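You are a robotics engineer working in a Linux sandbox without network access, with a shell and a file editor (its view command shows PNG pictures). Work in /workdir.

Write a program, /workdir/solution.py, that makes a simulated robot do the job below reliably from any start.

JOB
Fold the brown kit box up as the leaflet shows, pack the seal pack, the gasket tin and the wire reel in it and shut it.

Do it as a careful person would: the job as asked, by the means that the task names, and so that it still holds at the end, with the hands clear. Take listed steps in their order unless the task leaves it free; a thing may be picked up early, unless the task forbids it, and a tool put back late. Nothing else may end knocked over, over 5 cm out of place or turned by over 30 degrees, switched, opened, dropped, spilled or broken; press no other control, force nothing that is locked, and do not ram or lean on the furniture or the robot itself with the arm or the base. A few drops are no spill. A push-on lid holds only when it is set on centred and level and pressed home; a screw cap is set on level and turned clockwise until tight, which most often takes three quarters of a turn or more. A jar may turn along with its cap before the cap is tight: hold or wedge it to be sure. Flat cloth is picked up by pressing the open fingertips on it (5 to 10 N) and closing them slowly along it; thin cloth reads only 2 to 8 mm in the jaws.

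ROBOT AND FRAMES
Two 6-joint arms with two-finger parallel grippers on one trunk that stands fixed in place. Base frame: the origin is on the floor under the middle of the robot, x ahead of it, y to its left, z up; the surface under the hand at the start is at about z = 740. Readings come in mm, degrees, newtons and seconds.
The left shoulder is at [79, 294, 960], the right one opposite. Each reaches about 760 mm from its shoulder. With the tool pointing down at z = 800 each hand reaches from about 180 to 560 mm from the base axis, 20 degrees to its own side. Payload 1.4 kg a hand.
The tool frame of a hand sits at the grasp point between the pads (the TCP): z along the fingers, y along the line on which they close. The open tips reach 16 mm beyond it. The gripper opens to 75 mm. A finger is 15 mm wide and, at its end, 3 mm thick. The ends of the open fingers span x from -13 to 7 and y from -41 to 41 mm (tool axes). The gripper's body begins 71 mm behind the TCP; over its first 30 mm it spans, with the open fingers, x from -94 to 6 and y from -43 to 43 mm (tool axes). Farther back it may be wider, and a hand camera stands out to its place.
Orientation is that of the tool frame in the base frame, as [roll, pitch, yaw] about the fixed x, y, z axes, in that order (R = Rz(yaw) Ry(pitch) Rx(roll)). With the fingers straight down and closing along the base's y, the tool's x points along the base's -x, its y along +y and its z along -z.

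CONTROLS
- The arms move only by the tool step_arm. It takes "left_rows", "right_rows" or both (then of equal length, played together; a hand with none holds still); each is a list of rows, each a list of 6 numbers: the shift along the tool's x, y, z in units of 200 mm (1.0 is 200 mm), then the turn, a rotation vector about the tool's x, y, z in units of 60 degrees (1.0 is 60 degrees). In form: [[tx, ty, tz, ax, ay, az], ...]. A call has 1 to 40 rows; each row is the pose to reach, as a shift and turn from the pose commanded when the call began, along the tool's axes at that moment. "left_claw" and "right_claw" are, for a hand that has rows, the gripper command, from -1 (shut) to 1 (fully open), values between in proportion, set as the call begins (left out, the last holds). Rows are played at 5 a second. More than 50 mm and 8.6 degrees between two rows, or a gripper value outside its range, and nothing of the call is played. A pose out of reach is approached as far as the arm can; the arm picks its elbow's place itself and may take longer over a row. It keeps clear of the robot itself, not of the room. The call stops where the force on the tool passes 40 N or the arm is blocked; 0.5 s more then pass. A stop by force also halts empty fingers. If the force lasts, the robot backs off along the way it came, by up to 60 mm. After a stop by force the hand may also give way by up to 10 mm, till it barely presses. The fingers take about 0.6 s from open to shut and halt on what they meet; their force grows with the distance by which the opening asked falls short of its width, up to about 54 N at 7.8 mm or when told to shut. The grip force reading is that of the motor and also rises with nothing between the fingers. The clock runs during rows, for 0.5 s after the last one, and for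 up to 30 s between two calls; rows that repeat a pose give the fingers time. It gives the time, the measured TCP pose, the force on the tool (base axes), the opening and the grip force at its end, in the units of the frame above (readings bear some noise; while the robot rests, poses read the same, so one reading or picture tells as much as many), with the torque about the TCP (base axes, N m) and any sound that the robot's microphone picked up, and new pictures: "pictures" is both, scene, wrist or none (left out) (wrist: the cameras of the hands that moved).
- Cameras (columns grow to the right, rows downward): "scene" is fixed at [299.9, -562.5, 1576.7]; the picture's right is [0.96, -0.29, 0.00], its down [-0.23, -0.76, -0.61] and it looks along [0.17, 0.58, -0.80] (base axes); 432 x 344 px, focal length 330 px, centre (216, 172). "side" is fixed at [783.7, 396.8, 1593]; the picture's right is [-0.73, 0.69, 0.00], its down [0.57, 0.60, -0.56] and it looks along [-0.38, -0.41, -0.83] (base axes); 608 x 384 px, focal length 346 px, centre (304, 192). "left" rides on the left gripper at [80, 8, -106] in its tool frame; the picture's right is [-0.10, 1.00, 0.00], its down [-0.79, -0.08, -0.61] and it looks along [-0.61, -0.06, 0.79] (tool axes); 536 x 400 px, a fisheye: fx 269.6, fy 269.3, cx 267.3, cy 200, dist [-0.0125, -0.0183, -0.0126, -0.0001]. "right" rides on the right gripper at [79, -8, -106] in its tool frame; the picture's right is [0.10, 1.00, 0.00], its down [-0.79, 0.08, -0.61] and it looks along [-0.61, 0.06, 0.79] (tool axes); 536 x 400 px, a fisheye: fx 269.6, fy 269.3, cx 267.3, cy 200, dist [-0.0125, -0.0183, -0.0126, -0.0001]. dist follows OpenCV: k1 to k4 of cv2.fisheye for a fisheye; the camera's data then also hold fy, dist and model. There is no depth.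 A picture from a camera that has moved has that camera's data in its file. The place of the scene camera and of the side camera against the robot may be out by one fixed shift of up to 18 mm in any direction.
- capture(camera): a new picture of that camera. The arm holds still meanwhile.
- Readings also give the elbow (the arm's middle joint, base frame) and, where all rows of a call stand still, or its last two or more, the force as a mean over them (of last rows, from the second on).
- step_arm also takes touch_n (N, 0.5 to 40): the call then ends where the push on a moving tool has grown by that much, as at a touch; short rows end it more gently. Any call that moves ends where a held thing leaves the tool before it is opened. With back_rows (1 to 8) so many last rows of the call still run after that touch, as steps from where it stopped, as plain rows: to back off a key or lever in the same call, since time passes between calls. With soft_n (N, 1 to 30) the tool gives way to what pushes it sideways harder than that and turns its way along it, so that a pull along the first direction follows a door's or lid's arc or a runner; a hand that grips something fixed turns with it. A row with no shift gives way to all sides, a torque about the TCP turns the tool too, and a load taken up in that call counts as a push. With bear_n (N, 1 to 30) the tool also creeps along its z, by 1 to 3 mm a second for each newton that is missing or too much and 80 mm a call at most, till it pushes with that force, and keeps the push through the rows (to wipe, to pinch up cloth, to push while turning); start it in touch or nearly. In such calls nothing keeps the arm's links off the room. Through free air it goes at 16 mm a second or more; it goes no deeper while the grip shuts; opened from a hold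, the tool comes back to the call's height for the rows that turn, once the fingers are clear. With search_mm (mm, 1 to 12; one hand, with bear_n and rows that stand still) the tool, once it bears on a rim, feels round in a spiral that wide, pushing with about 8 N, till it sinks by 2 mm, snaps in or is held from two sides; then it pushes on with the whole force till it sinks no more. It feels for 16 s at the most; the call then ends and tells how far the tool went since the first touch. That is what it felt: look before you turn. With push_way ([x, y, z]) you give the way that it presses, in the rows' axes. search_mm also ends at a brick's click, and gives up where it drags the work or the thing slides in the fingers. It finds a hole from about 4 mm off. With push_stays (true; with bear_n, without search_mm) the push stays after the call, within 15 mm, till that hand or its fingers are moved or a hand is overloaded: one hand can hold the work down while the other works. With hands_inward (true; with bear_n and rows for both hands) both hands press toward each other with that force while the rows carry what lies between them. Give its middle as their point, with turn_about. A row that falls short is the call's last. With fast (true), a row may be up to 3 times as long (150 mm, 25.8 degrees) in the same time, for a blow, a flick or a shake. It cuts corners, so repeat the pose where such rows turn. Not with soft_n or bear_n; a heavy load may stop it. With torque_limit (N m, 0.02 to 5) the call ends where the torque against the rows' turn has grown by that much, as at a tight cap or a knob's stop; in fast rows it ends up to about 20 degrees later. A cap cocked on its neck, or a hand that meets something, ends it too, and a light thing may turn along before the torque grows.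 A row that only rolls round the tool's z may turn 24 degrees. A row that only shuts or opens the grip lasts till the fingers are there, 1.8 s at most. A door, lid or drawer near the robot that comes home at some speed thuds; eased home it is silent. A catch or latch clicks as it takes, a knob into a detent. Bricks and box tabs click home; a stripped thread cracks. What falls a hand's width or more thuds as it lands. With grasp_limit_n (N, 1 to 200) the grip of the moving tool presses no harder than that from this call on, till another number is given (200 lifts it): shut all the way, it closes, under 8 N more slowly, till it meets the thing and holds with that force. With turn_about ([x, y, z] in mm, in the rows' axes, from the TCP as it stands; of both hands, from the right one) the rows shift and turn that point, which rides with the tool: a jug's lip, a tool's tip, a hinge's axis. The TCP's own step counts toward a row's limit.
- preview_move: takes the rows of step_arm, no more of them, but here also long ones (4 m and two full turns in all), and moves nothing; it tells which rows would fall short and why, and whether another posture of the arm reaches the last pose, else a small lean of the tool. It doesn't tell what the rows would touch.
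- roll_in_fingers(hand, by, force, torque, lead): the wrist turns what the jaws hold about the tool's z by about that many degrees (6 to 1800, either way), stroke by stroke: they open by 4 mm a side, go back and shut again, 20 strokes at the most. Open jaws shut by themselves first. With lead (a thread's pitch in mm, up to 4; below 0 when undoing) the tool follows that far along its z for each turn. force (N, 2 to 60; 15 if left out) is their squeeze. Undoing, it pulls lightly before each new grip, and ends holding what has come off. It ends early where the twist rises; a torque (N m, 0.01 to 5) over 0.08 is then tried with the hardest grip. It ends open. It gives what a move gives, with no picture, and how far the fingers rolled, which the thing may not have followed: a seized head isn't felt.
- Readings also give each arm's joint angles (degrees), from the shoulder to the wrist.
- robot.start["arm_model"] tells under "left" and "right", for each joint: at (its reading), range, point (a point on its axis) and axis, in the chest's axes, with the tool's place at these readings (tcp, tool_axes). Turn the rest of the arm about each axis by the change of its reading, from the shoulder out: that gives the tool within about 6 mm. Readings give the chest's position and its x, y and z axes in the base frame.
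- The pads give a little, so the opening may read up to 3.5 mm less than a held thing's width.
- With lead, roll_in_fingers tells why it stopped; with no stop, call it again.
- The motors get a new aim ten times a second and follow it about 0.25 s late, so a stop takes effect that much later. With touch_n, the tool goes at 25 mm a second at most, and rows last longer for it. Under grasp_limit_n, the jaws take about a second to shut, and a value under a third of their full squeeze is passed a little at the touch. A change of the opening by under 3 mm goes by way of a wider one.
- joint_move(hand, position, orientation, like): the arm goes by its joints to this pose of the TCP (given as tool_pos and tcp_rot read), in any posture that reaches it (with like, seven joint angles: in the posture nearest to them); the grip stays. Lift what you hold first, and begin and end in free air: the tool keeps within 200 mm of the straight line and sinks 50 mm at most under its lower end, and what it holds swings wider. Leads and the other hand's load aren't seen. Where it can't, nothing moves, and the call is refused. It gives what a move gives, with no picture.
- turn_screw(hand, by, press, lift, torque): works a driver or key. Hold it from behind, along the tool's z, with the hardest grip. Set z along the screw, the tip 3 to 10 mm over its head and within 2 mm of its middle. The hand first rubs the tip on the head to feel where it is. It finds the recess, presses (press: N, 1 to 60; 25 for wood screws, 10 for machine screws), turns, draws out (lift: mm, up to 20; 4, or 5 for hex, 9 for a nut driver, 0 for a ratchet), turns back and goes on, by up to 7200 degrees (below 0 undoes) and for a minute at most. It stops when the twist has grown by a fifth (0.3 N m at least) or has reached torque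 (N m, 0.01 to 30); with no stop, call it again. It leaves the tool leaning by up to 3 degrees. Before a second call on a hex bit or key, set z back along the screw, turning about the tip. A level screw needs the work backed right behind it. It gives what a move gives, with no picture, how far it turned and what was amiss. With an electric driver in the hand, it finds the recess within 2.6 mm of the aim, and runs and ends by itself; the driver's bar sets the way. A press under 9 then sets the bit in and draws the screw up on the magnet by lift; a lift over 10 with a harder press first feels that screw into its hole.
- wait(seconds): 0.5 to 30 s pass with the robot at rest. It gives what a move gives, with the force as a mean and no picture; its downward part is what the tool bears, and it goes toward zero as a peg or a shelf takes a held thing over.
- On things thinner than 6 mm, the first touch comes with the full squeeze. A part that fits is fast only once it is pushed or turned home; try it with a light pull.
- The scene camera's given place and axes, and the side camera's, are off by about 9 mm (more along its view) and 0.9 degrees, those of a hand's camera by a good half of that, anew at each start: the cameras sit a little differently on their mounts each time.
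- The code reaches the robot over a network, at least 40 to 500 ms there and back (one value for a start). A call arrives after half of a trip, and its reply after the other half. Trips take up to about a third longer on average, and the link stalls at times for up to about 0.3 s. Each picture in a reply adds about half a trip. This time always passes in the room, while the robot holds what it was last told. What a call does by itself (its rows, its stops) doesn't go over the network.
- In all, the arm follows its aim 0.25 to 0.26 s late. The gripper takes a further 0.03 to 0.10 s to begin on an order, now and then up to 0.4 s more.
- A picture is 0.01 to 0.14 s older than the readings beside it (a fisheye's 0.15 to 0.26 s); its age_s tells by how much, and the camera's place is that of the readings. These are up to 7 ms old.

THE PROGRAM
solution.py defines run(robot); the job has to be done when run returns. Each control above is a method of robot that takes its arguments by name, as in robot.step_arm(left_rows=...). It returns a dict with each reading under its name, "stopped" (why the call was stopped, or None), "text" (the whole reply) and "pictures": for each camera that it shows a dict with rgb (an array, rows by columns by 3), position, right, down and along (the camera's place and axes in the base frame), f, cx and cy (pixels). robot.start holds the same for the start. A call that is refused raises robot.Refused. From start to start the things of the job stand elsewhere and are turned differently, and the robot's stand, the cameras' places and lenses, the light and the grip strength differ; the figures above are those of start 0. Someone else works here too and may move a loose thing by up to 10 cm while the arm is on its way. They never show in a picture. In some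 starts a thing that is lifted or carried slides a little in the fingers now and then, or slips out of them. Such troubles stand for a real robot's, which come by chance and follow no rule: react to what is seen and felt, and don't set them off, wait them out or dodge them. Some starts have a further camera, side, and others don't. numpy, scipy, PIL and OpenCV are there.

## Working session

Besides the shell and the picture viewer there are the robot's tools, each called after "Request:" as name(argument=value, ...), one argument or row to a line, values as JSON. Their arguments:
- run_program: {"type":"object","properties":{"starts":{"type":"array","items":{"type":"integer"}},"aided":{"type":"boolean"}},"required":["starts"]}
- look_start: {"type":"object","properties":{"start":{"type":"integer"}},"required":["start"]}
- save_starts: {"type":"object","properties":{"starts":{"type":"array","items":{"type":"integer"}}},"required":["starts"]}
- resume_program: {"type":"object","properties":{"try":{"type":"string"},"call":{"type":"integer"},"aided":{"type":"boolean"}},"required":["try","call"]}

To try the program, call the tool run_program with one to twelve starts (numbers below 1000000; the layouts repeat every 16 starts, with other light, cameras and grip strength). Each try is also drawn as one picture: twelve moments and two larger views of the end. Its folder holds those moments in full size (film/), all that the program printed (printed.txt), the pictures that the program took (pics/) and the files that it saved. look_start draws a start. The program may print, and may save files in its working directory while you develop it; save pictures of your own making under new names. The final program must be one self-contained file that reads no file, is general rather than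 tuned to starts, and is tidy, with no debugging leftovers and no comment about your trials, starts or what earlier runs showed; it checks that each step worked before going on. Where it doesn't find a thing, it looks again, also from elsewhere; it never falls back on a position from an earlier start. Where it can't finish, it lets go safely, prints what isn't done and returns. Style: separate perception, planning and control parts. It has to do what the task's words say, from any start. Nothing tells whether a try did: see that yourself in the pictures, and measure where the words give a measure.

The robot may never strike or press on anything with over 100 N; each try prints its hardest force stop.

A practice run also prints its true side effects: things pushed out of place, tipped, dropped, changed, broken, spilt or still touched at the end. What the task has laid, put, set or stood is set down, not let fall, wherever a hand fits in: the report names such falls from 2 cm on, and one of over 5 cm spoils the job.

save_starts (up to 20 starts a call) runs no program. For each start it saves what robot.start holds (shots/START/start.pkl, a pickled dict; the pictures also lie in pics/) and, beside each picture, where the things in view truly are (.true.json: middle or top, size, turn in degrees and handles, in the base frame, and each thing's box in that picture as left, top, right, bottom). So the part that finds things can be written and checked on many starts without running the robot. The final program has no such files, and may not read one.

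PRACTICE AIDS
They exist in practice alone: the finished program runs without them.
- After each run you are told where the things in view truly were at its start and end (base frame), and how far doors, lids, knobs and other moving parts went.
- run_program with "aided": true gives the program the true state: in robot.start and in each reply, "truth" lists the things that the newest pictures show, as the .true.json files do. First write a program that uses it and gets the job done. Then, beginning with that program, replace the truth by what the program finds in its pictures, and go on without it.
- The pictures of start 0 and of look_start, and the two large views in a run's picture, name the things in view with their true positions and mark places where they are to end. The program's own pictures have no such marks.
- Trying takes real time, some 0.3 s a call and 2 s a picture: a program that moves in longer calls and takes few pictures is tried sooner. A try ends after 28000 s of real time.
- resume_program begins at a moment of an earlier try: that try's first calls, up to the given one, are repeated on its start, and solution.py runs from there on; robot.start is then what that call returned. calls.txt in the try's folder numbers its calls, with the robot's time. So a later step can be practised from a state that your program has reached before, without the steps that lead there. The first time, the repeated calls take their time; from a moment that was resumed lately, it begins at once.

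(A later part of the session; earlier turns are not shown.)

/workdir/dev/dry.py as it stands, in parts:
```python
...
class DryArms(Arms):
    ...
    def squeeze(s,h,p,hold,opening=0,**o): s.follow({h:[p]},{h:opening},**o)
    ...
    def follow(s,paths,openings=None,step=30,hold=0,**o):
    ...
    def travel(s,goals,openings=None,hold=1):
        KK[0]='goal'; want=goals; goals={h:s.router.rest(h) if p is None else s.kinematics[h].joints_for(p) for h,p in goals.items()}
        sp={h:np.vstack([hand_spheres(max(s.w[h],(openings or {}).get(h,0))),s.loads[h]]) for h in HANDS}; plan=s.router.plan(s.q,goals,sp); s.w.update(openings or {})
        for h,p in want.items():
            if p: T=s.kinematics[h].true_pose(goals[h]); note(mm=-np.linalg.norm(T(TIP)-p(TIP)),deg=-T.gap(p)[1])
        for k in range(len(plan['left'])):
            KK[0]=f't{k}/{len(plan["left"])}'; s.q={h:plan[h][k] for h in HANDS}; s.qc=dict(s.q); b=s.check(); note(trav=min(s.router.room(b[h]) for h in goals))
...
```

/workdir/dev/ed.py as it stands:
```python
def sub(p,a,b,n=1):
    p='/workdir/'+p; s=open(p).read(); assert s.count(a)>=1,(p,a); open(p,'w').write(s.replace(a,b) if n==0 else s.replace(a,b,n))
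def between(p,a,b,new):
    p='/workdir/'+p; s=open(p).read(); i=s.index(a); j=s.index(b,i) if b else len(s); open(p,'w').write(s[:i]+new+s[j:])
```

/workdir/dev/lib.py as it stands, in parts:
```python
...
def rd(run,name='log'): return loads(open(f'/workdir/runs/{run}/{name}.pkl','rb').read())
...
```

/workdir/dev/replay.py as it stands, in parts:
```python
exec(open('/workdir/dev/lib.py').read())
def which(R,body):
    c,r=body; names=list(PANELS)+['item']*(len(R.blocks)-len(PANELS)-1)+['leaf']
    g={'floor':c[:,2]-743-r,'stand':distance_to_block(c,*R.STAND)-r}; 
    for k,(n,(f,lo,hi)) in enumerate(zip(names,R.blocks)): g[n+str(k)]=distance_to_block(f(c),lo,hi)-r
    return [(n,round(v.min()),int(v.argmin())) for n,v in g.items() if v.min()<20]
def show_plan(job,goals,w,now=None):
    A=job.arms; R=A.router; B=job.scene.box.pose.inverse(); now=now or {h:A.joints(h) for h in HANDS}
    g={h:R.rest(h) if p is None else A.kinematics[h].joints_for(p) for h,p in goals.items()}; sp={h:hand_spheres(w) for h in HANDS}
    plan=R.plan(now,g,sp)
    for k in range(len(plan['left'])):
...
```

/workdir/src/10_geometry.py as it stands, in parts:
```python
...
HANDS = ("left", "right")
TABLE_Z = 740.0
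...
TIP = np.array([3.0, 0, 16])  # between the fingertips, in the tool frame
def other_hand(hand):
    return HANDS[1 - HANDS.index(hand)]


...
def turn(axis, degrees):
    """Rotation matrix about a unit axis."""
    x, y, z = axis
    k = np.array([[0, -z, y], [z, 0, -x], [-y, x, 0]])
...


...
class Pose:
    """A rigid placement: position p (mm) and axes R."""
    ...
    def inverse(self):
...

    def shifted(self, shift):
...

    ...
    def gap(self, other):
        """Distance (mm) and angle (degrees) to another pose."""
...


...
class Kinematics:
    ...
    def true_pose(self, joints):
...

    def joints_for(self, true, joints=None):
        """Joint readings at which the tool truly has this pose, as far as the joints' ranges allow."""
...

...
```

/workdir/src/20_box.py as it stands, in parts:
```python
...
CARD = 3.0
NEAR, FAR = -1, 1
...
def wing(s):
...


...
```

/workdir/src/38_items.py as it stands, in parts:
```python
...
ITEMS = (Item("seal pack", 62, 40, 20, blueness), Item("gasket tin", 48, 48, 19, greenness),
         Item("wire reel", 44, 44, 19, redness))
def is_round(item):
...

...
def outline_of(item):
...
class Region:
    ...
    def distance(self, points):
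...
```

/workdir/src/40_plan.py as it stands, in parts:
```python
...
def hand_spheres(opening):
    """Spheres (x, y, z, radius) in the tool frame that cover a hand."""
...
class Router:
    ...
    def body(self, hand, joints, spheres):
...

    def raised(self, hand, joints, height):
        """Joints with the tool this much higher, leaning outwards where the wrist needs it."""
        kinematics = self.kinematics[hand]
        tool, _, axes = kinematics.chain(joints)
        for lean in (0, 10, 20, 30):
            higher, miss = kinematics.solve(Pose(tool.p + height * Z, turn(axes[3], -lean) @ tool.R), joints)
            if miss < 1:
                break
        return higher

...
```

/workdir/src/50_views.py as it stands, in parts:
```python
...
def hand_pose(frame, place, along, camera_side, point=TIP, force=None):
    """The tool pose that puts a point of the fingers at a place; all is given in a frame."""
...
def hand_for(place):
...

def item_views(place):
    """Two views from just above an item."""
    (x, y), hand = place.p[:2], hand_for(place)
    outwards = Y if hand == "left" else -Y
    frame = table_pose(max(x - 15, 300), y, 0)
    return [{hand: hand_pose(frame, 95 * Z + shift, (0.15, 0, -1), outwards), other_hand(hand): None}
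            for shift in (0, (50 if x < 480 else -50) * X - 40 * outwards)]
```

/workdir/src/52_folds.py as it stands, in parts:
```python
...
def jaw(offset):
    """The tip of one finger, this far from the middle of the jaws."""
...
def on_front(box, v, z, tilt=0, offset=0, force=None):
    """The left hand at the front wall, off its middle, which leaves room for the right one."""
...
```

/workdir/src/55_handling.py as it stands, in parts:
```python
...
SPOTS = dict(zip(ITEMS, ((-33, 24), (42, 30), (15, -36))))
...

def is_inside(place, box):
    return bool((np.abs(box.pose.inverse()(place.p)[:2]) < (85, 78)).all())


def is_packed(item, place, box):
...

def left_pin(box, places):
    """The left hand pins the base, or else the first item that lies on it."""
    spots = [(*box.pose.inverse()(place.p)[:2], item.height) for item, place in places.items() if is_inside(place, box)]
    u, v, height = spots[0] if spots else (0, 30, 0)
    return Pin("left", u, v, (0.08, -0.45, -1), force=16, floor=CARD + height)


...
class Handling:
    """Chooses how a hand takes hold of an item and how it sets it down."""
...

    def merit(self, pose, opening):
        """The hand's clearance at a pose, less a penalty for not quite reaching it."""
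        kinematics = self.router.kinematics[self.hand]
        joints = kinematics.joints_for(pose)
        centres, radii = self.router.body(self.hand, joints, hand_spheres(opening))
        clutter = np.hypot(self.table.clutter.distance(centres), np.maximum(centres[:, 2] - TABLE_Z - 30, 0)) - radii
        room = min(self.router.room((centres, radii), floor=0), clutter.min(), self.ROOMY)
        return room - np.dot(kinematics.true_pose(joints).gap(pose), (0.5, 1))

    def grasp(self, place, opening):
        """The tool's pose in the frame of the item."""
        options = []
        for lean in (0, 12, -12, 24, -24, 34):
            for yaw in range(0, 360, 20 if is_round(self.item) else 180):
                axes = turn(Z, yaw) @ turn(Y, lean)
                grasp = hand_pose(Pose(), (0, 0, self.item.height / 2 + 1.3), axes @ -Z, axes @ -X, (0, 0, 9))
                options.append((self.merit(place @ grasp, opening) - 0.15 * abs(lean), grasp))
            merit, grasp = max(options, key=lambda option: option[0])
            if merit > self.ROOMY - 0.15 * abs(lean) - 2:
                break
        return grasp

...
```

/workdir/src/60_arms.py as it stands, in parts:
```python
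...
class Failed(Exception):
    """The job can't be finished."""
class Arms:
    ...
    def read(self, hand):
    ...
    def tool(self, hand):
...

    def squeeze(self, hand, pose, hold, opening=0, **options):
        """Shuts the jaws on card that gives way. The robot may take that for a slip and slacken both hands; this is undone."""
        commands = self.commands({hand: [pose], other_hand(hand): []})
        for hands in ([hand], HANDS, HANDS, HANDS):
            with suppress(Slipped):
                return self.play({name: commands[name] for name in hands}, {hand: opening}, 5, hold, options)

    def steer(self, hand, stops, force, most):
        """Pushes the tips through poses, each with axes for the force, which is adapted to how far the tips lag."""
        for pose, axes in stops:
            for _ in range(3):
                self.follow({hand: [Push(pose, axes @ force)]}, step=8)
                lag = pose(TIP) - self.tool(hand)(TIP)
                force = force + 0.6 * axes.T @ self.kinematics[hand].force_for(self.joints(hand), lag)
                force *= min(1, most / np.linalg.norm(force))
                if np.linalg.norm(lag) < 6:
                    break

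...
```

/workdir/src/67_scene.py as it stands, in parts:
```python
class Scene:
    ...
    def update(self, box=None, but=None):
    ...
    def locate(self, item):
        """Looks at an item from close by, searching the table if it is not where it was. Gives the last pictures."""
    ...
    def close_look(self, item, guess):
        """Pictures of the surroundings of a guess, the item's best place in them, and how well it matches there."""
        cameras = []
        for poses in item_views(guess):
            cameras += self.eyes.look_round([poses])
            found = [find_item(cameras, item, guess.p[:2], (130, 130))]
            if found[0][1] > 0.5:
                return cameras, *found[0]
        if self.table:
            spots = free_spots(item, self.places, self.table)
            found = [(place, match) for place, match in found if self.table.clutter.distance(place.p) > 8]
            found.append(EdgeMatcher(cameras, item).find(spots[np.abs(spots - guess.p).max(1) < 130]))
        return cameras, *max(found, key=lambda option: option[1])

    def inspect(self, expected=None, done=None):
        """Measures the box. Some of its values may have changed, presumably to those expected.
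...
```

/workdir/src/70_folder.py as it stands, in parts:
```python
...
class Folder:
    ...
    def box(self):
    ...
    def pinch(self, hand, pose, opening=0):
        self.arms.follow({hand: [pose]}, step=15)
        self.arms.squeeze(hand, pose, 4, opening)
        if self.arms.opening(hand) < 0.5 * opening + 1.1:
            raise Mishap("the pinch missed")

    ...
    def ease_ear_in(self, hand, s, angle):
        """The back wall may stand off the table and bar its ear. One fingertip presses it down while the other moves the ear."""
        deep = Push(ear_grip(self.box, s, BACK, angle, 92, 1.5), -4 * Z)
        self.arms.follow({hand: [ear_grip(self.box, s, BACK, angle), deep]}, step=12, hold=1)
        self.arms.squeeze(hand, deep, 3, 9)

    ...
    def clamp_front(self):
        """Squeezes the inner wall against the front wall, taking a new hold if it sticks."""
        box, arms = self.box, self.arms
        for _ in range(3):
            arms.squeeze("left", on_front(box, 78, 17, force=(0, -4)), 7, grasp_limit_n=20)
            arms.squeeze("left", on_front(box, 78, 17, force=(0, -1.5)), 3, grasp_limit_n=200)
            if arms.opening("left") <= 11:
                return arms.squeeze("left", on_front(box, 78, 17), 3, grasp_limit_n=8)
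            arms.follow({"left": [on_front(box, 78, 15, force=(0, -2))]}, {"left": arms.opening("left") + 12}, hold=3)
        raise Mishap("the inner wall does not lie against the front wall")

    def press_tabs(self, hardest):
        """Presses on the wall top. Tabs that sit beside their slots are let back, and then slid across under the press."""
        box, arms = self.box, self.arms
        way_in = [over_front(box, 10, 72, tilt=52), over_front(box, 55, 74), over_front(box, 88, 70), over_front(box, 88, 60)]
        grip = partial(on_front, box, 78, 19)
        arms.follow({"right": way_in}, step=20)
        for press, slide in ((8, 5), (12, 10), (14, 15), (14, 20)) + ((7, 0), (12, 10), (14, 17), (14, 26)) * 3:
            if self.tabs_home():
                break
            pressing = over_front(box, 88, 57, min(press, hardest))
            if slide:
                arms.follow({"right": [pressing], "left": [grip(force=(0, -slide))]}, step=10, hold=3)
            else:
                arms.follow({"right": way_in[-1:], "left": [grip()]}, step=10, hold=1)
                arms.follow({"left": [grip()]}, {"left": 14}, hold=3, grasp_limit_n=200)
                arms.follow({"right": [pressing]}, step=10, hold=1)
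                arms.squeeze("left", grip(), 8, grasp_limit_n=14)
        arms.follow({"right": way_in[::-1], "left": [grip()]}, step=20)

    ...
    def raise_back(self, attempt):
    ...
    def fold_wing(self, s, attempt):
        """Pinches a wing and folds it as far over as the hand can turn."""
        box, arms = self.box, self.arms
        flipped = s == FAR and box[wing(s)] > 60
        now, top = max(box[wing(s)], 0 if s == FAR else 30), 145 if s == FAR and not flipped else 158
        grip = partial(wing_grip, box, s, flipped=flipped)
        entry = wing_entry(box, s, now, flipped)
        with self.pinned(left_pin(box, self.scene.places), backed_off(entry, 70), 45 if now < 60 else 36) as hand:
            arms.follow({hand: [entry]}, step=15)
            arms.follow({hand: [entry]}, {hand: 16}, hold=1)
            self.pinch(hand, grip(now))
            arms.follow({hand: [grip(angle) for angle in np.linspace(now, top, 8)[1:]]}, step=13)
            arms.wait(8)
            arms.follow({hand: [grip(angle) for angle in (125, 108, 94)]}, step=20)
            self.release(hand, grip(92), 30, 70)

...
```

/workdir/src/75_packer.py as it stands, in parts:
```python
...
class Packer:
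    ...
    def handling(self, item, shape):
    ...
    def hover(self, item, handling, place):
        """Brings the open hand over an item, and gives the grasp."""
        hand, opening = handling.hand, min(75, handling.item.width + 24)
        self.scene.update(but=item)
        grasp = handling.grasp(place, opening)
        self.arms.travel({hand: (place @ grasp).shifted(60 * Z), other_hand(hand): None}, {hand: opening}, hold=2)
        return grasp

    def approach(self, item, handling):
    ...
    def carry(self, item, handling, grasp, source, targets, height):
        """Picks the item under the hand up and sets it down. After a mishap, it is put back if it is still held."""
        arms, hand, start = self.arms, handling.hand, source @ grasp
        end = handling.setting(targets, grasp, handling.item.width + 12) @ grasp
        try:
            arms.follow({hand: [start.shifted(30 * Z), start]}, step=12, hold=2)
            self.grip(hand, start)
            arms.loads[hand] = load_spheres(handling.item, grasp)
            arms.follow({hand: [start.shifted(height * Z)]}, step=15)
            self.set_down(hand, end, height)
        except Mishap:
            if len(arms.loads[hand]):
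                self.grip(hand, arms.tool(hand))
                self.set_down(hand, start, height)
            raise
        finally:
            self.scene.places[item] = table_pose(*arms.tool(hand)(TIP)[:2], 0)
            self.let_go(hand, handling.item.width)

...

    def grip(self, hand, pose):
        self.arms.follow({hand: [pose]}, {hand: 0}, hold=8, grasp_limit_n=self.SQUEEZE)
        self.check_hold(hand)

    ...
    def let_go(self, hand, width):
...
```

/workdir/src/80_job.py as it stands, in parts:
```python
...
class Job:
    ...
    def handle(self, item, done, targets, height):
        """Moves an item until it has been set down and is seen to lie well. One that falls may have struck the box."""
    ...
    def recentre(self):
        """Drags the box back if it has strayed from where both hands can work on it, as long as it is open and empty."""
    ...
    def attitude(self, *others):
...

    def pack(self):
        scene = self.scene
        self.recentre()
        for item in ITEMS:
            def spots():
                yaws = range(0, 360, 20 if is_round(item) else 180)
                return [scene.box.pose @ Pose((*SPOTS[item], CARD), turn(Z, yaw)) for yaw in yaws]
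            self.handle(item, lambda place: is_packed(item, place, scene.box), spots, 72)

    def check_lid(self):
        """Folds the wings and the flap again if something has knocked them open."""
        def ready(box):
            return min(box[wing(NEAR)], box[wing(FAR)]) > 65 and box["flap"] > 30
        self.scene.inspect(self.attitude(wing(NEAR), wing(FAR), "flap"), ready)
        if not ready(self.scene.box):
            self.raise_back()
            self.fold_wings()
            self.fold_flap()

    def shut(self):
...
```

```bash
cd /workdir && cat > /tmp/e4.py <<'EOF'
exec(open('/workdir/dev/ed.py').read())
between('src/60_arms.py','    def squeeze(self','    def steer(','''    def insist(self, hand, pose, opening=None, step=5, hold=0, **options):
        """A move in which card may give way in the jaws. The robot takes that for a slip and stops, so it is repeated."""
        commands = self.commands({hand: [pose], other_hand(hand): []})
        openings = {} if opening is None else {hand: opening}
        for hands in ([hand], HANDS, HANDS, HANDS):
            with suppress(Slipped):
                return self.play({name: commands[name] for name in hands}, openings, step, hold, options)

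''')
F='src/70_folder.py'
sub(F,'self.arms.follow({hand: [pose]}, step=15)\n        self.arms.squeeze(hand, pose, 4, opening)','self.arms.insist(hand, pose, step=15)\n        self.arms.insist(hand, pose, opening, hold=4)')
sub(F,'arms.squeeze("left", on_front(box, 78, 17, force=(0, -4)), 7,','arms.insist("left", on_front(box, 78, 17, force=(0, -4)), 0, hold=7,')
sub(F,'arms.squeeze("left", on_front(box, 78, 17, force=(0, -1.5)), 3,','arms.insist("left", on_front(box, 78, 17, force=(0, -1.5)), 0, hold=3,')
sub(F,'arms.squeeze("left", on_front(box, 78, 17), 3,','arms.insist("left", on_front(box, 78, 17), 0, hold=3,')
sub(F,'arms.squeeze("left", grip(), 8,','arms.insist("left", grip(), 0, hold=8,')
sub(F,'self.arms.squeeze(hand, deep, 3, 9)','self.arms.insist(hand, deep, 9, hold=3)')
sub(F,'arms.follow({hand: [entry]}, {hand: 16}, hold=1)','arms.insist(hand, entry, 16, hold=1)')
H='src/55_handling.py'
between(H,'    def merit(',None,'''    def span(self, grasp):
        """The width of the item between the jaws."""
        return np.ptp(outline_of(self.item) @ grasp.R[:, 1])

    def opening(self, grasp, play):
        return min(75, self.span(grasp) + play)

    def merit(self, place, grasp, play):
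        """The hand's clearance while its jaws close on the item, less a penalty for not quite reaching it."""
        kinematics, pose = self.router.kinematics[self.hand], place @ grasp
        joints = kinematics.joints_for(pose)
        spheres = np.vstack([hand_spheres(self.opening(grasp, share * play)) for share in (0, 0.5, 1)])
        centres, radii = self.router.body(self.hand, joints, spheres)
        clutter = np.hypot(self.table.clutter.distance(centres), np.maximum(centres[:, 2] - TABLE_Z - 30, 0)) - radii
        room = min(self.router.room((centres, radii), floor=0), clutter.min(), self.ROOMY)
        return room - np.dot(kinematics.true_pose(joints).gap(pose), (0.5, 1))

    def grasp(self, place):
        """The tool's pose in the frame of the item, and the play of the open jaws; upright, crosswise and wide if there is room."""
        item, options = self.item, []
        yaws = range(0, 360, 20 if is_round(item) else 90 if item.length > item.width else 180)
        for lean in (0, 12, -12, 24, -24, 34):
            for axes in (turn(Z, yaw) @ turn(Y, lean) for yaw in yaws):
                grasp = hand_pose(Pose(), (0, 0, item.height / 2 + 1.3), axes @ -Z, axes @ -X, (0, 0, 9))
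                for play in (24, 14):
                    awkward = 0.15 * abs(lean) + 0.3 * (self.span(grasp) + 24 - self.opening(grasp, play))
                    options.append((self.merit(place, grasp, play) - awkward, grasp, play))
            merit, grasp, play = max(options, key=lambda option: option[0])
            if merit > self.ROOMY - 0.15 * abs(lean) - 2:
                break
        return grasp, play

    def setting(self, targets, grasp):
        """The first of some places for the item at which the hand has room, or else the best."""
        options = []
        for target in targets:
            options.append((self.merit(target, grasp, 12), target))
            if options[-1][0] > self.ROOMY - 1:
                break
        return max(options, key=lambda option: option[0])[1]
''')
sub(H,'def left_pin(','''def lid_is_ready(box):
    return min(box[wing(NEAR)], box[wing(FAR)]) > 65 and box["flap"] > 30


def left_pin(''')
P='src/75_packer.py'
between(P,'        hand, opening = handling.hand, min(75','        return grasp','''        self.scene.update(but=item)
        grasp, play = handling.grasp(place)
        self.arms.travel({handling.hand: (place @ grasp).shifted(60 * Z), other_hand(handling.hand): None},
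                         {handling.hand: handling.opening(grasp, play)}, hold=2)
''')
sub(P,'handling.setting(targets, grasp, handling.item.width + 12)','handling.setting(targets, grasp)')
sub(P,'self.let_go(hand, handling.item.width)','self.let_go(hand, handling.span(grasp))')
sub(P,'self.grip(hand, start)','self.grip(hand)')
sub(P,'self.grip(hand, arms.tool(hand))','self.grip(hand)')
sub(P,'def grip(self, hand, pose):\n        self.arms.follow({hand: [pose]}, {hand: 0}, hold=8','def grip(self, hand):\n        self.arms.follow({hand: []}, {hand: 0}, hold=6')
sub('src/40_plan.py','    def raised(','''    def clear_above(self, hand, pose):
        """A pose, lifted as far as the open hand needs to have room."""
        for lifted in (pose.shifted(height * Z) for height in (0, 25, 50, 75)):
            if self.room(self.body(hand, self.kinematics[hand].joints_for(lifted), hand_spheres(75))) > self.MARGIN:
                break
        return lifted

    def raised(''')
sub('src/50_views.py','def item_views(place):','def item_views(router, place):')
sub('src/50_views.py','{hand: hand_pose(frame, 95 * Z + shift, (0.15, 0, -1), outwards), other_hand(hand): None}','{hand: router.clear_above(hand, hand_pose(frame, 95 * Z + shift, (0.15, 0, -1), outwards)), other_hand(hand): None}')
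sub('src/67_scene.py','item_views(guess)','item_views(self.arms.router, guess)')
between('src/80_job.py','    def pack(','            self.raise_back()','''    def pack(self):
        """Packs the items. If the box has shifted meanwhile, it goes over them again."""
        scene = self.scene
        self.recentre()
        for _ in range(4):
            before = scene.box.pose
            for item in ITEMS:
                self.handle(item, lambda place: is_packed(item, place, scene.box), lambda: packing_places(item, scene.box), 72)
            scene.inspect(self.attitude(wing(NEAR), wing(FAR), "flap"), lid_is_ready)
            if np.less(before.gap(scene.box.pose), (8, 4)).all():
                return
            for item in ITEMS:
                scene.locate(item)
        raise Failed("the box does not stay where it is")

    def check_lid(self):
        """Folds the wings and the flap again if something has knocked them open."""
        if not lid_is_ready(self.scene.box):
''')
sub(H,'def is_inside(','''def packing_places(item, box):
    return [box.pose @ Pose((*SPOTS[item], CARD), turn(Z, yaw)) for yaw in range(0, 360, 20 if is_round(item) else 180)]


def is_inside(''')
EOF
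python3 /tmp/e4.py; sed -i 's/    def squeeze(s,h,p,hold,opening=0,\*\*o): .*/    def insist(s,h,p,opening=None,**o): s.follow({h:[p]},{} if opening is None else {h:opening},**o)/' dev/dry.py
cat > /tmp/t.py <<'EOF'
exec(open('/workdir/dev/replay.py').read())
job=rd('077_start95','at_425')[0]; S=job.scene; A=job.arms; box=S.box
for item,u,v,yaw in ((1,61,28,0),(1,58,-12,0),(1,-60,0,0),(1,60,48,0),(1,20,48,0),(1,50,40,0),(2,-62,-50,0),(2,62,-54,0),(0,-27,52,0),(0,-53,52,0),(0,-64,10,90),(0,-53,10,0),(0,-30,40,40),(0,-33,24,0)):
    it=ITEMS[item]; place=box.pose@Pose((u,v,0),turn(Z,yaw)); S.places={}; S.update(); h=Handling(A.router,S.table,hand_for(place),it); t=time.time()
    g,play=h.grasp(place); T=box.pose.inverse()@place@g
    print(it.name,u,v,yaw,h.hand,'play',play,'span %.0f'%h.span(g),'merit %.1f'%h.merit(place,g,play),'close',T.R[:,1],'cam',T.R[:,0],'tips',T(jaw(h.opening(g,play)/2))[:2],T(jaw(-h.opening(g,play)/2))[:2],'%.1fs'%(time.time()-t))
import os
for r in sorted(glob.glob('/workdir/runs/07[47]_*')):
  for st in ('state_1','state_3'):
    job=rd(os.path.basename(r),st)[0]; S=job.scene; A=job.arms; o=[]
    for it in ITEMS:
        place=S.places[it]; S.update(but=it); h=Handling(A.router,S.table,hand_for(place),it); g,play=h.grasp(place); S.update()
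        o.append(f"{play} {h.span(g):.0f} l{np.degrees(np.arccos(-g.R[2,2])):.0f} m{h.merit(place,g,play):.0f} z{item_views(A.router,place)[0][h.hand](TIP)[2]-740:.0f}")
    o=[(k,x) for k,x in enumerate(o) if not (x.startswith('24 4') and x.endswith('m8 z95'))]
    if o: print(os.path.basename(r),st,o)
EOF
python3 /tmp/t.py
```

```text
gasket tin 61 28 0 left play 24 span 47 merit -1.1 close [ 0.3 -0.9  0. ] cam [0.9 0.3 0.4] tips [78.4 -3.6] [54.1 63.4] 2.1s
gasket tin 58 -12 0 left play 24 span 47 merit -0.2 close [ 0.3 -0.9  0. ] cam [0.9 0.3 0.2] tips [ 74.3 -44. ] [49.9 23. ] 2.2s
gasket tin -60 0 0 left play 24 span 47 merit 0.8 close [0.3 0.9 0. ] cam [-0.9  0.3  0. ] tips [-50.6  34.5] [-75.  -32.5] 2.5s
gasket tin 60 48 0 left play 24 span 47 merit -7.8 close [ 0.9 -0.5  0. ] cam [0.5 0.9 0. ] tips [92.4 32.8] [30.6 68.4] 2.3s
gasket tin 20 48 0 left play 24 span 47 merit 0.8 close [1.  0.2 0. ] cam [-0.2  1.   0. ] tips [54.6 57.1] [-15.6  44.8] 2.1s
gasket tin 50 40 0 left play 14 span 47 merit 1.5 close [ 0.9 -0.5  0. ] cam [0.5 0.8 0.2] tips [78.7 28.5] [25.7 59.1] 2.1s
wire reel -62 -50 0 left play 24 span 43 merit -4.2 close [-0.6  0.8 -0. ] cam [-0.7 -0.6  0.2] tips [-87. -27.] [-43.7 -78.6] 2.2s
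wire reel 62 -54 0 left play 24 span 43 merit -6.8 close [ 0.6 -0.8  0. ] cam [0.8 0.6 0. ] tips [ 85.9 -77.9] [ 42.7 -26.3] 2.4s
seal pack -27 52 0 left play 24 span 62 merit 1.3 close [ 1. -0.  0.] cam [0. 1. 0.] tips [10.5 55. ] [-64.5  55. ] 0.4s
seal pack -53 52 0 left play 24 span 40 merit -8.0 close [0. 1. 0.] cam [-1. -0.  0.] tips [-56.  84.] [-56.  20.] 0.4s
seal pack -64 10 90 left play 24 span 62 merit 1.3 close [0. 1. 0.] cam [-1.  0.  0.] tips [-67.   47.5] [-67.  -27.5] 0.5s
seal pack -53 10 0 left play 24 span 40 merit 1.3 close [0. 1. 0.] cam [-1. -0.  0.] tips [-56.  42.] [-56. -22.] 0.5s
seal pack -30 40 40 left play 14 span 40 merit 0.8 close [ 0.6 -0.8  0. ] cam [0.8 0.6 0. ] tips [-10.3  21.2] [-45.1  62.6] 0.4s
seal pack -33 24 0 left play 24 span 40 merit 1.3 close [0. 1. 0.] cam [-1. -0.  0.] tips [-36.  56.] [-36.  -8.] 0.5s
074_start63 state_1 [(0, '24 62 l0 m-1 z95'), (1, '24 47 l0 m-1 z95'), (2, '24 43 l0 m-2 z95')]
074_start63 state_3 [(0, '24 62 l0 m-1 z95'), (1, '24 47 l0 m-1 z95'), (2, '24 43 l0 m-3 z95')]
074_start64 state_1 [(0, '24 40 l0 m-1 z95'), (1, '24 47 l12 m-4 z95'), (2, '24 43 l0 m-2 z95')]
074_start64 state_3 [(0, '24 40 l0 m-1 z95'), (1, '24 47 l12 m-4 z95'), (2, '24 43 l0 m-1 z95')]
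074_start65 state_1 [(0, '24 40 l0 m-1 z95'), (1, '24 47 l24 m-5 z95'), (2, '24 43 l0 m-2 z95')]
074_start65 state_3 [(0, '24 40 l0 m-1 z95'), (1, '24 47 l12 m-4 z95'), (2, '24 43 l0 m-4 z95')]
074_start66 state_1 [(0, '24 40 l12 m-1 z95'), (1, '24 47 l0 m-2 z95'), (2, '24 43 l12 m-4 z95')]
074_start66 state_3 [(0, '24 40 l12 m-1 z95'), (1, '24 47 l0 m-2 z95'), (2, '24 43 l12 m-4 z95')]
074_start67 state_1 [(0, '24 40 l0 m-1 z95'), (1, '24 47 l0 m-4 z95'), (2, '24 43 l0 m-3 z95')]
074_start67 state_3 [(0, '24 40 l12 m-1 z95'), (1, '24 47 l0 m-4 z95'), (2, '24 43 l0 m-4 z95')]
074_start68 state_1 [(0, '24 40 l0 m-1 z95'), (1, '24 47 l0 m-2 z95'), (2, '24 43 l12 m-4 z95')]
074_start68 state_3 [(0, '24 40 l0 m-1 z95'), (1, '24 47 l0 m-4 z95'), (2, '24 43 l12 m-4 z95')]
074_start69 state_1 [(0, '24 40 l0 m-1 z95'), (1, '24 47 l0 m-1 z95'), (2, '24 43 l0 m-4 z95')]
074_start69 state_3 [(0, '24 40 l0 m-1 z95'), (1, '24 47 l0 m-4 z95'), (2, '24 43 l0 m-2 z95')]
074_start70 state_1 [(0, '24 40 l0 m-1 z95'), (1, '24 47 l0 m-4 z95'), (2, '24 43 l0 m-4 z95')]
074_start70 state_3 [(0, '24 40 l0 m-1 z95'), (1, '24 47 l0 m-4 z95'), (2, '24 43 l0 m-2 z95')]
074_start71 state_1 [(0, '24 40 l0 m-1 z95'), (1, '24 47 l0 m-4 z95'), (2, '24 43 l0 m-4 z95')]
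074_start71 state_3 [(0, '24 40 l0 m-1 z95'), (1, '24 47 l0 m-4 z95'), (2, '24 43 l0 m-2 z95')]
074_start72 state_1 [(0, '24 40 l0 m-1 z95'), (1, '24 47 l0 m-4 z95'), (2, '24 43 l0 m-4 z95')]
074_start72 state_3 [(0, '24 40 l0 m-1 z95'), (1, '24 47 l0 m-4 z95'), (2, '24 43 l0 m-1 z95')]
074_start73 state_1 [(0, '24 40 l0 m-1 z95'), (1, '24 47 l0 m-4 z95'), (2, '24 43 l0 m-2 z95')]
074_start73 state_3 [(0, '24 40 l0 m-1 z95'), (1, '24 47 l0 m-2 z95'), (2, '24 43 l0 m-3 z95')]
074_start74 state_1 [(0, '24 40 l0 m-1 z95'), (1, '24 47 l0 m-4 z95'), (2, '24 43 l0 m-2 z95')]
074_start74 state_3 [(0, '24 40 l0 m-1 z95'), (1, '24 47 l0 m-3 z95'), (2, '24 43 l0 m-4 z95')]
077_start75 state_1 [(0, '24 62 l0 m-1 z95'), (1, '24 47 l0 m-2 z95'), (2, '24 43 l0 m-4 z95')]
077_start75 state_3 [(0, '24 40 l0 m-1 z95'), (1, '24 47 l0 m-2 z95'), (2, '24 43 l0 m-2 z95')]
077_start78 state_1 [(0, '24 62 l0 m-1 z95'), (1, '24 47 l0 m-4 z95'), (2, '24 43 l0 m-4 z95')]
077_start78 state_3 [(0, '24 40 l0 m-4 z95'), (1, '24 47 l0 m-4 z95'), (2, '24 43 l0 m-4 z95')]
077_start84 state_1 [(0, '24 40 l0 m-1 z95'), (1, '24 47 l0 m-2 z95'), (2, '24 43 l12 m-4 z95')]
077_start84 state_3 [(0, '24 40 l0 m-1 z95'), (1, '24 47 l0 m-3 z95'), (2, '24 43 l0 m-4 z95')]
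077_start87 state_1 [(0, '24 40 l0 m-1 z95'), (1, '24 47 l0 m-4 z95'), (2, '24 43 l0 m-1 z95')]
077_start87 state_3 [(0, '24 40 l0 m-1 z95'), (1, '24 47 l0 m-2 z95'), (2, '24 43 l0 m-3 z95')]
077_start88 state_1 [(0, '24 40 l0 m-1 z95'), (1, '24 47 l0 m-4 z95'), (2, '24 43 l0 m-2 z95')]
077_start88 state_3 [(0, '24 40 l0 m-1 z95'), (1, '24 47 l0 m-2 z95'), (2, '24 43 l0 m-4 z95')]
077_start89 state_1 [(0, '24 40 l0 m-1 z95'), (1, '24 47 l0 m-4 z95'), (2, '24 43 l0 m-4 z95')]
077_start89 state_3 [(0, '24 40 l0 m-1 z95'), (1, '24 47 l0 m-2 z95'), (2, '24 43 l0 m-3 z95')]
077_start90 state_1 [(0, '24 40 l0 m-1 z95'), (1, '24 47 l0 m-2 z95'), (2, '24 43 l0 m-2 z95')]
077_start90 state_3 [(0, '24 40 l0 m-1 z95'), (1, '24 47 l0 m-4 z95'), (2, '24 43 l0 m-4 z95')]
077_start92 state_1 [(0, '24 40 l0 m-1 z95'), (1, '24 47 l0 m-4 z95'), (2, '24 43 l0 m-3 z95')]
077_start92 state_3 [(0, '24 40 l0 m-1 z95'), (1, '24 47 l0 m-2 z95'), (2, '24 43 l0 m-1 z95')]
077_start93 state_1 [(0, '24 40 l0 m-1 z95'), (1, '24 47 l0 m-3 z95'), (2, '24 43 l0 m-4 z95')]
077_start93 state_3 [(0, '24 40 l0 m-1 z95'), (1, '24 47 l0 m-2 z95'), (2, '24 43 l0 m-3 z95')]
077_start95 state_1 [(0, '24 40 l0 m-1 z95'), (1, '24 47 l0 m-1 z95'), (2, '24 43 l0 m-2 z95')]
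077_start95 state_3 [(0, '24 40 l0 m-1 z95'), (1, '24 47 l0 m-1 z95'), (2, '24 43 l0 m-4 z95')]
```

```bash
cd /workdir && cat src/55_handling.py && cat /tmp/t.py
```

```text
# ---------------------------------------------------------------- planning: making room and handling the items

WORK_AREA = np.array([(u, v, 0) for u, v in mirrored([(70, -385), (112, -350), (155, -300), (170, -150), (170, 185),
                                                      (120, 230), (55, 262)])], float)
SPOTS = dict(zip(ITEMS, ((-33, 24), (42, 30), (15, -36))))
PACKING_ROOM = vec(-75, -70), vec(75, 58)  # clear of where the wings and the flap come down


def work_place(table, y=5):
    """Where the blank is folded: well on the table, and clear of the robot's stand and of the leaflet."""
    farthest = min(table.far_limit(y - 140) - 143, table.far_limit(y + 140) - 143, table.far_limit(y + 45) - 150)
    return table_pose(min(max(425, table.near_limit(y) + 122), farthest), y, 0)


def needed_room(blank, goal):
    """The part of the table that is needed to drag the blank to its goal and to fold it there."""
    outlines = [outline for share in np.linspace(0, 1, 12) for outline in blank_outlines(blank.pose.towards(goal, share))]
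    return Region((Region.inside(outlines).distances < 12) | (Region.inside([goal(WORK_AREA)]).distances == 0))


def parking_places(item, places, table, needed):
    """Places for an item on the bare table and out of the way, the handiest first."""
    spots, here = Region.GRID[::5, ::5].reshape(-1, 3), places[item].p
    room = np.min([table.not_bare.distance(spots), needed.distance(spots)] +
                  [np.linalg.norm(spots - place.p, axis=1) - radius_of(other) - 10 for other, place in places.items()
                   if other != item], 0) - radius_of(item)
    cost = np.linalg.norm(spots - here, axis=1) + 0.7 * np.abs(spots[:, 0] - 400) - 6 * np.minimum(room, 25)
    spots = [spots[k] for k in np.argsort(cost) if room[k] > 4]
    return [Pose(spot, turn(Z, yaw)) for spot in spots[:12:4] for yaw in (0, 40, -40, 90, -90)]


def tipped(shape, place, angle):
    """The pose of a standing shape that is tipped so far over that it rests on one edge."""
    rise = shape.height * cos(angle) + shape.length * abs(sin(angle))
    return place @ Pose(rise / 2 * Z, turn(Y, angle)) @ Pose(-shape.height / 2 * Z)


def packing_places(item, box):
    return [box.pose @ Pose((*SPOTS[item], CARD), turn(Z, yaw)) for yaw in range(0, 360, 20 if is_round(item) else 180)]


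def is_inside(place, box):
    return bool((np.abs(box.pose.inverse()(place.p)[:2]) < (85, 78)).all())


def is_packed(item, place, box):
    points = (box.pose.inverse() @ place)(outline_of(item))[:, :2]
    return bool(((points > PACKING_ROOM[0]) & (points < PACKING_ROOM[1])).all())


def lid_is_ready(box):
    return min(box[wing(NEAR)], box[wing(FAR)]) > 65 and box["flap"] > 30


def left_pin(box, places):
    """The left hand pins the base, or else the first item that lies on it."""
    spots = [(*box.pose.inverse()(place.p)[:2], item.height) for item, place in places.items() if is_inside(place, box)]
    u, v, height = spots[0] if spots else (0, 30, 0)
    return Pin("left", u, v, (0.08, -0.45, -1), force=16, floor=CARD + height)


def load_spheres(item, grasp):
    """Spheres in the tool frame that cover a held item."""
    centres = corners_of(item) - 11 * np.sign(corners_of(item)) + item.height / 2 * Z
    return np.column_stack([grasp.inverse()(centres), np.full(4, 13)])


class Handling:
    """Chooses how a hand takes hold of an item and how it sets it down."""

    ROOMY = 8

    def __init__(self, router, table, hand, item):
        self.router, self.table, self.hand, self.item = router, table, hand, item

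    def span(self, grasp):
        """The width of the item between the jaws."""
        return np.ptp(outline_of(self.item) @ grasp.R[:, 1])

    def opening(self, grasp, play):
        return min(75, self.span(grasp) + play)

    def merit(self, place, grasp, play):
        """The hand's clearance while its jaws close on the item, less a penalty for not quite reaching it."""
        kinematics, pose = self.router.kinematics[self.hand], place @ grasp
        joints = kinematics.joints_for(pose)
        spheres = np.vstack([hand_spheres(self.opening(grasp, share * play)) for share in (0, 0.5, 1)])
        centres, radii = self.router.body(self.hand, joints, spheres)
        clutter = np.hypot(self.table.clutter.distance(centres), np.maximum(centres[:, 2] - TABLE_Z - 30, 0)) - radii
        room = min(self.router.room((centres, radii), floor=0), clutter.min(), self.ROOMY)
        return room - np.dot(kinematics.true_pose(joints).gap(pose), (0.5, 1))

    def grasp(self, place):
        """The tool's pose in the frame of the item, and the play of the open jaws; upright, crosswise and wide if there is room."""
        item, options = self.item, []
        yaws = range(0, 360, 20 if is_round(item) else 90 if item.length > item.width else 180)
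        for lean in (0, 12, -12, 24, -24, 34):
            for axes in (turn(Z, yaw) @ turn(Y, lean) for yaw in yaws):
                grasp = hand_pose(Pose(), (0, 0, item.height / 2 + 1.3), axes @ -Z, axes @ -X, (0, 0, 9))
                for play in (24, 14):
                    awkward = 0.15 * abs(lean) + 0.3 * (self.span(grasp) + 24 - self.opening(grasp, play))
                    options.append((self.merit(place, grasp, play) - awkward, grasp, play))
            merit, grasp, play = max(options, key=lambda option: option[0])
            if merit > self.ROOMY - 0.15 * abs(lean) - 2:
                break
        return grasp, play

    def setting(self, targets, grasp):
        """The first of some places for the item at which the hand has room, or else the best."""
        options = []
        for target in targets:
            options.append((self.merit(target, grasp, 12), target))
            if options[-1][0] > self.ROOMY - 1:
                break
        return max(options, key=lambda option: option[0])[1]
exec(open('/workdir/dev/replay.py').read())
job=rd('077_start95','at_425')[0]; S=job.scene; A=job.arms; box=S.box
for item,u,v,yaw in ((1,61,28,0),(1,58,-12,0),(1,-60,0,0),(1,60,48,0),(1,20,48,0),(1,50,40,0),(2,-62,-50,0),(2,62,-54,0),(0,-27,52,0),(0,-53,52,0),(0,-64,10,90),(0,-53,10,0),(0,-30,40,40),(0,-33,24,0)):
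    it=ITEMS[item]; place=box.pose@Pose((u,v,0),turn(Z,yaw)); S.places={}; S.update(); h=Handling(A.router,S.table,hand_for(place),it); t=time.time()
    g,play=h.grasp(place); T=box.pose.inverse()@place@g
    print(it.name,u,v,yaw,h.hand,'play',play,'span %.0f'%h.span(g),'merit %.1f'%h.merit(place,g,play),'close',T.R[:,1],'cam',T.R[:,0],'tips',T(jaw(h.opening(g,play)/2))[:2],T(jaw(-h.opening(g,play)/2))[:2],'%.1fs'%(time.time()-t))
import os
for r in sorted(glob.glob('/workdir/runs/07[47]_*')):
  for st in ('state_1','state_3'):
    job=rd(os.path.basename(r),st)[0]; S=job.scene; A=job.arms; o=[]
    for it in ITEMS:
        place=S.places[it]; S.update(but=it); h=Handling(A.router,S.table,hand_for(place),it); g,play=h.grasp(place); S.update()
        o.append(f"{play} {h.span(g):.0f} l{np.degrees(np.arccos(-g.R[2,2])):.0f} m{h.merit(place,g,play):.0f} z{item_views(A.router,place)[0][h.hand](TIP)[2]-740:.0f}")
    o=[(k,x) for k,x in enumerate(o) if not (x.startswith('24 4') and x.endswith('m8 z95'))]
    if o: print(os.path.basename(r),st,o)
```

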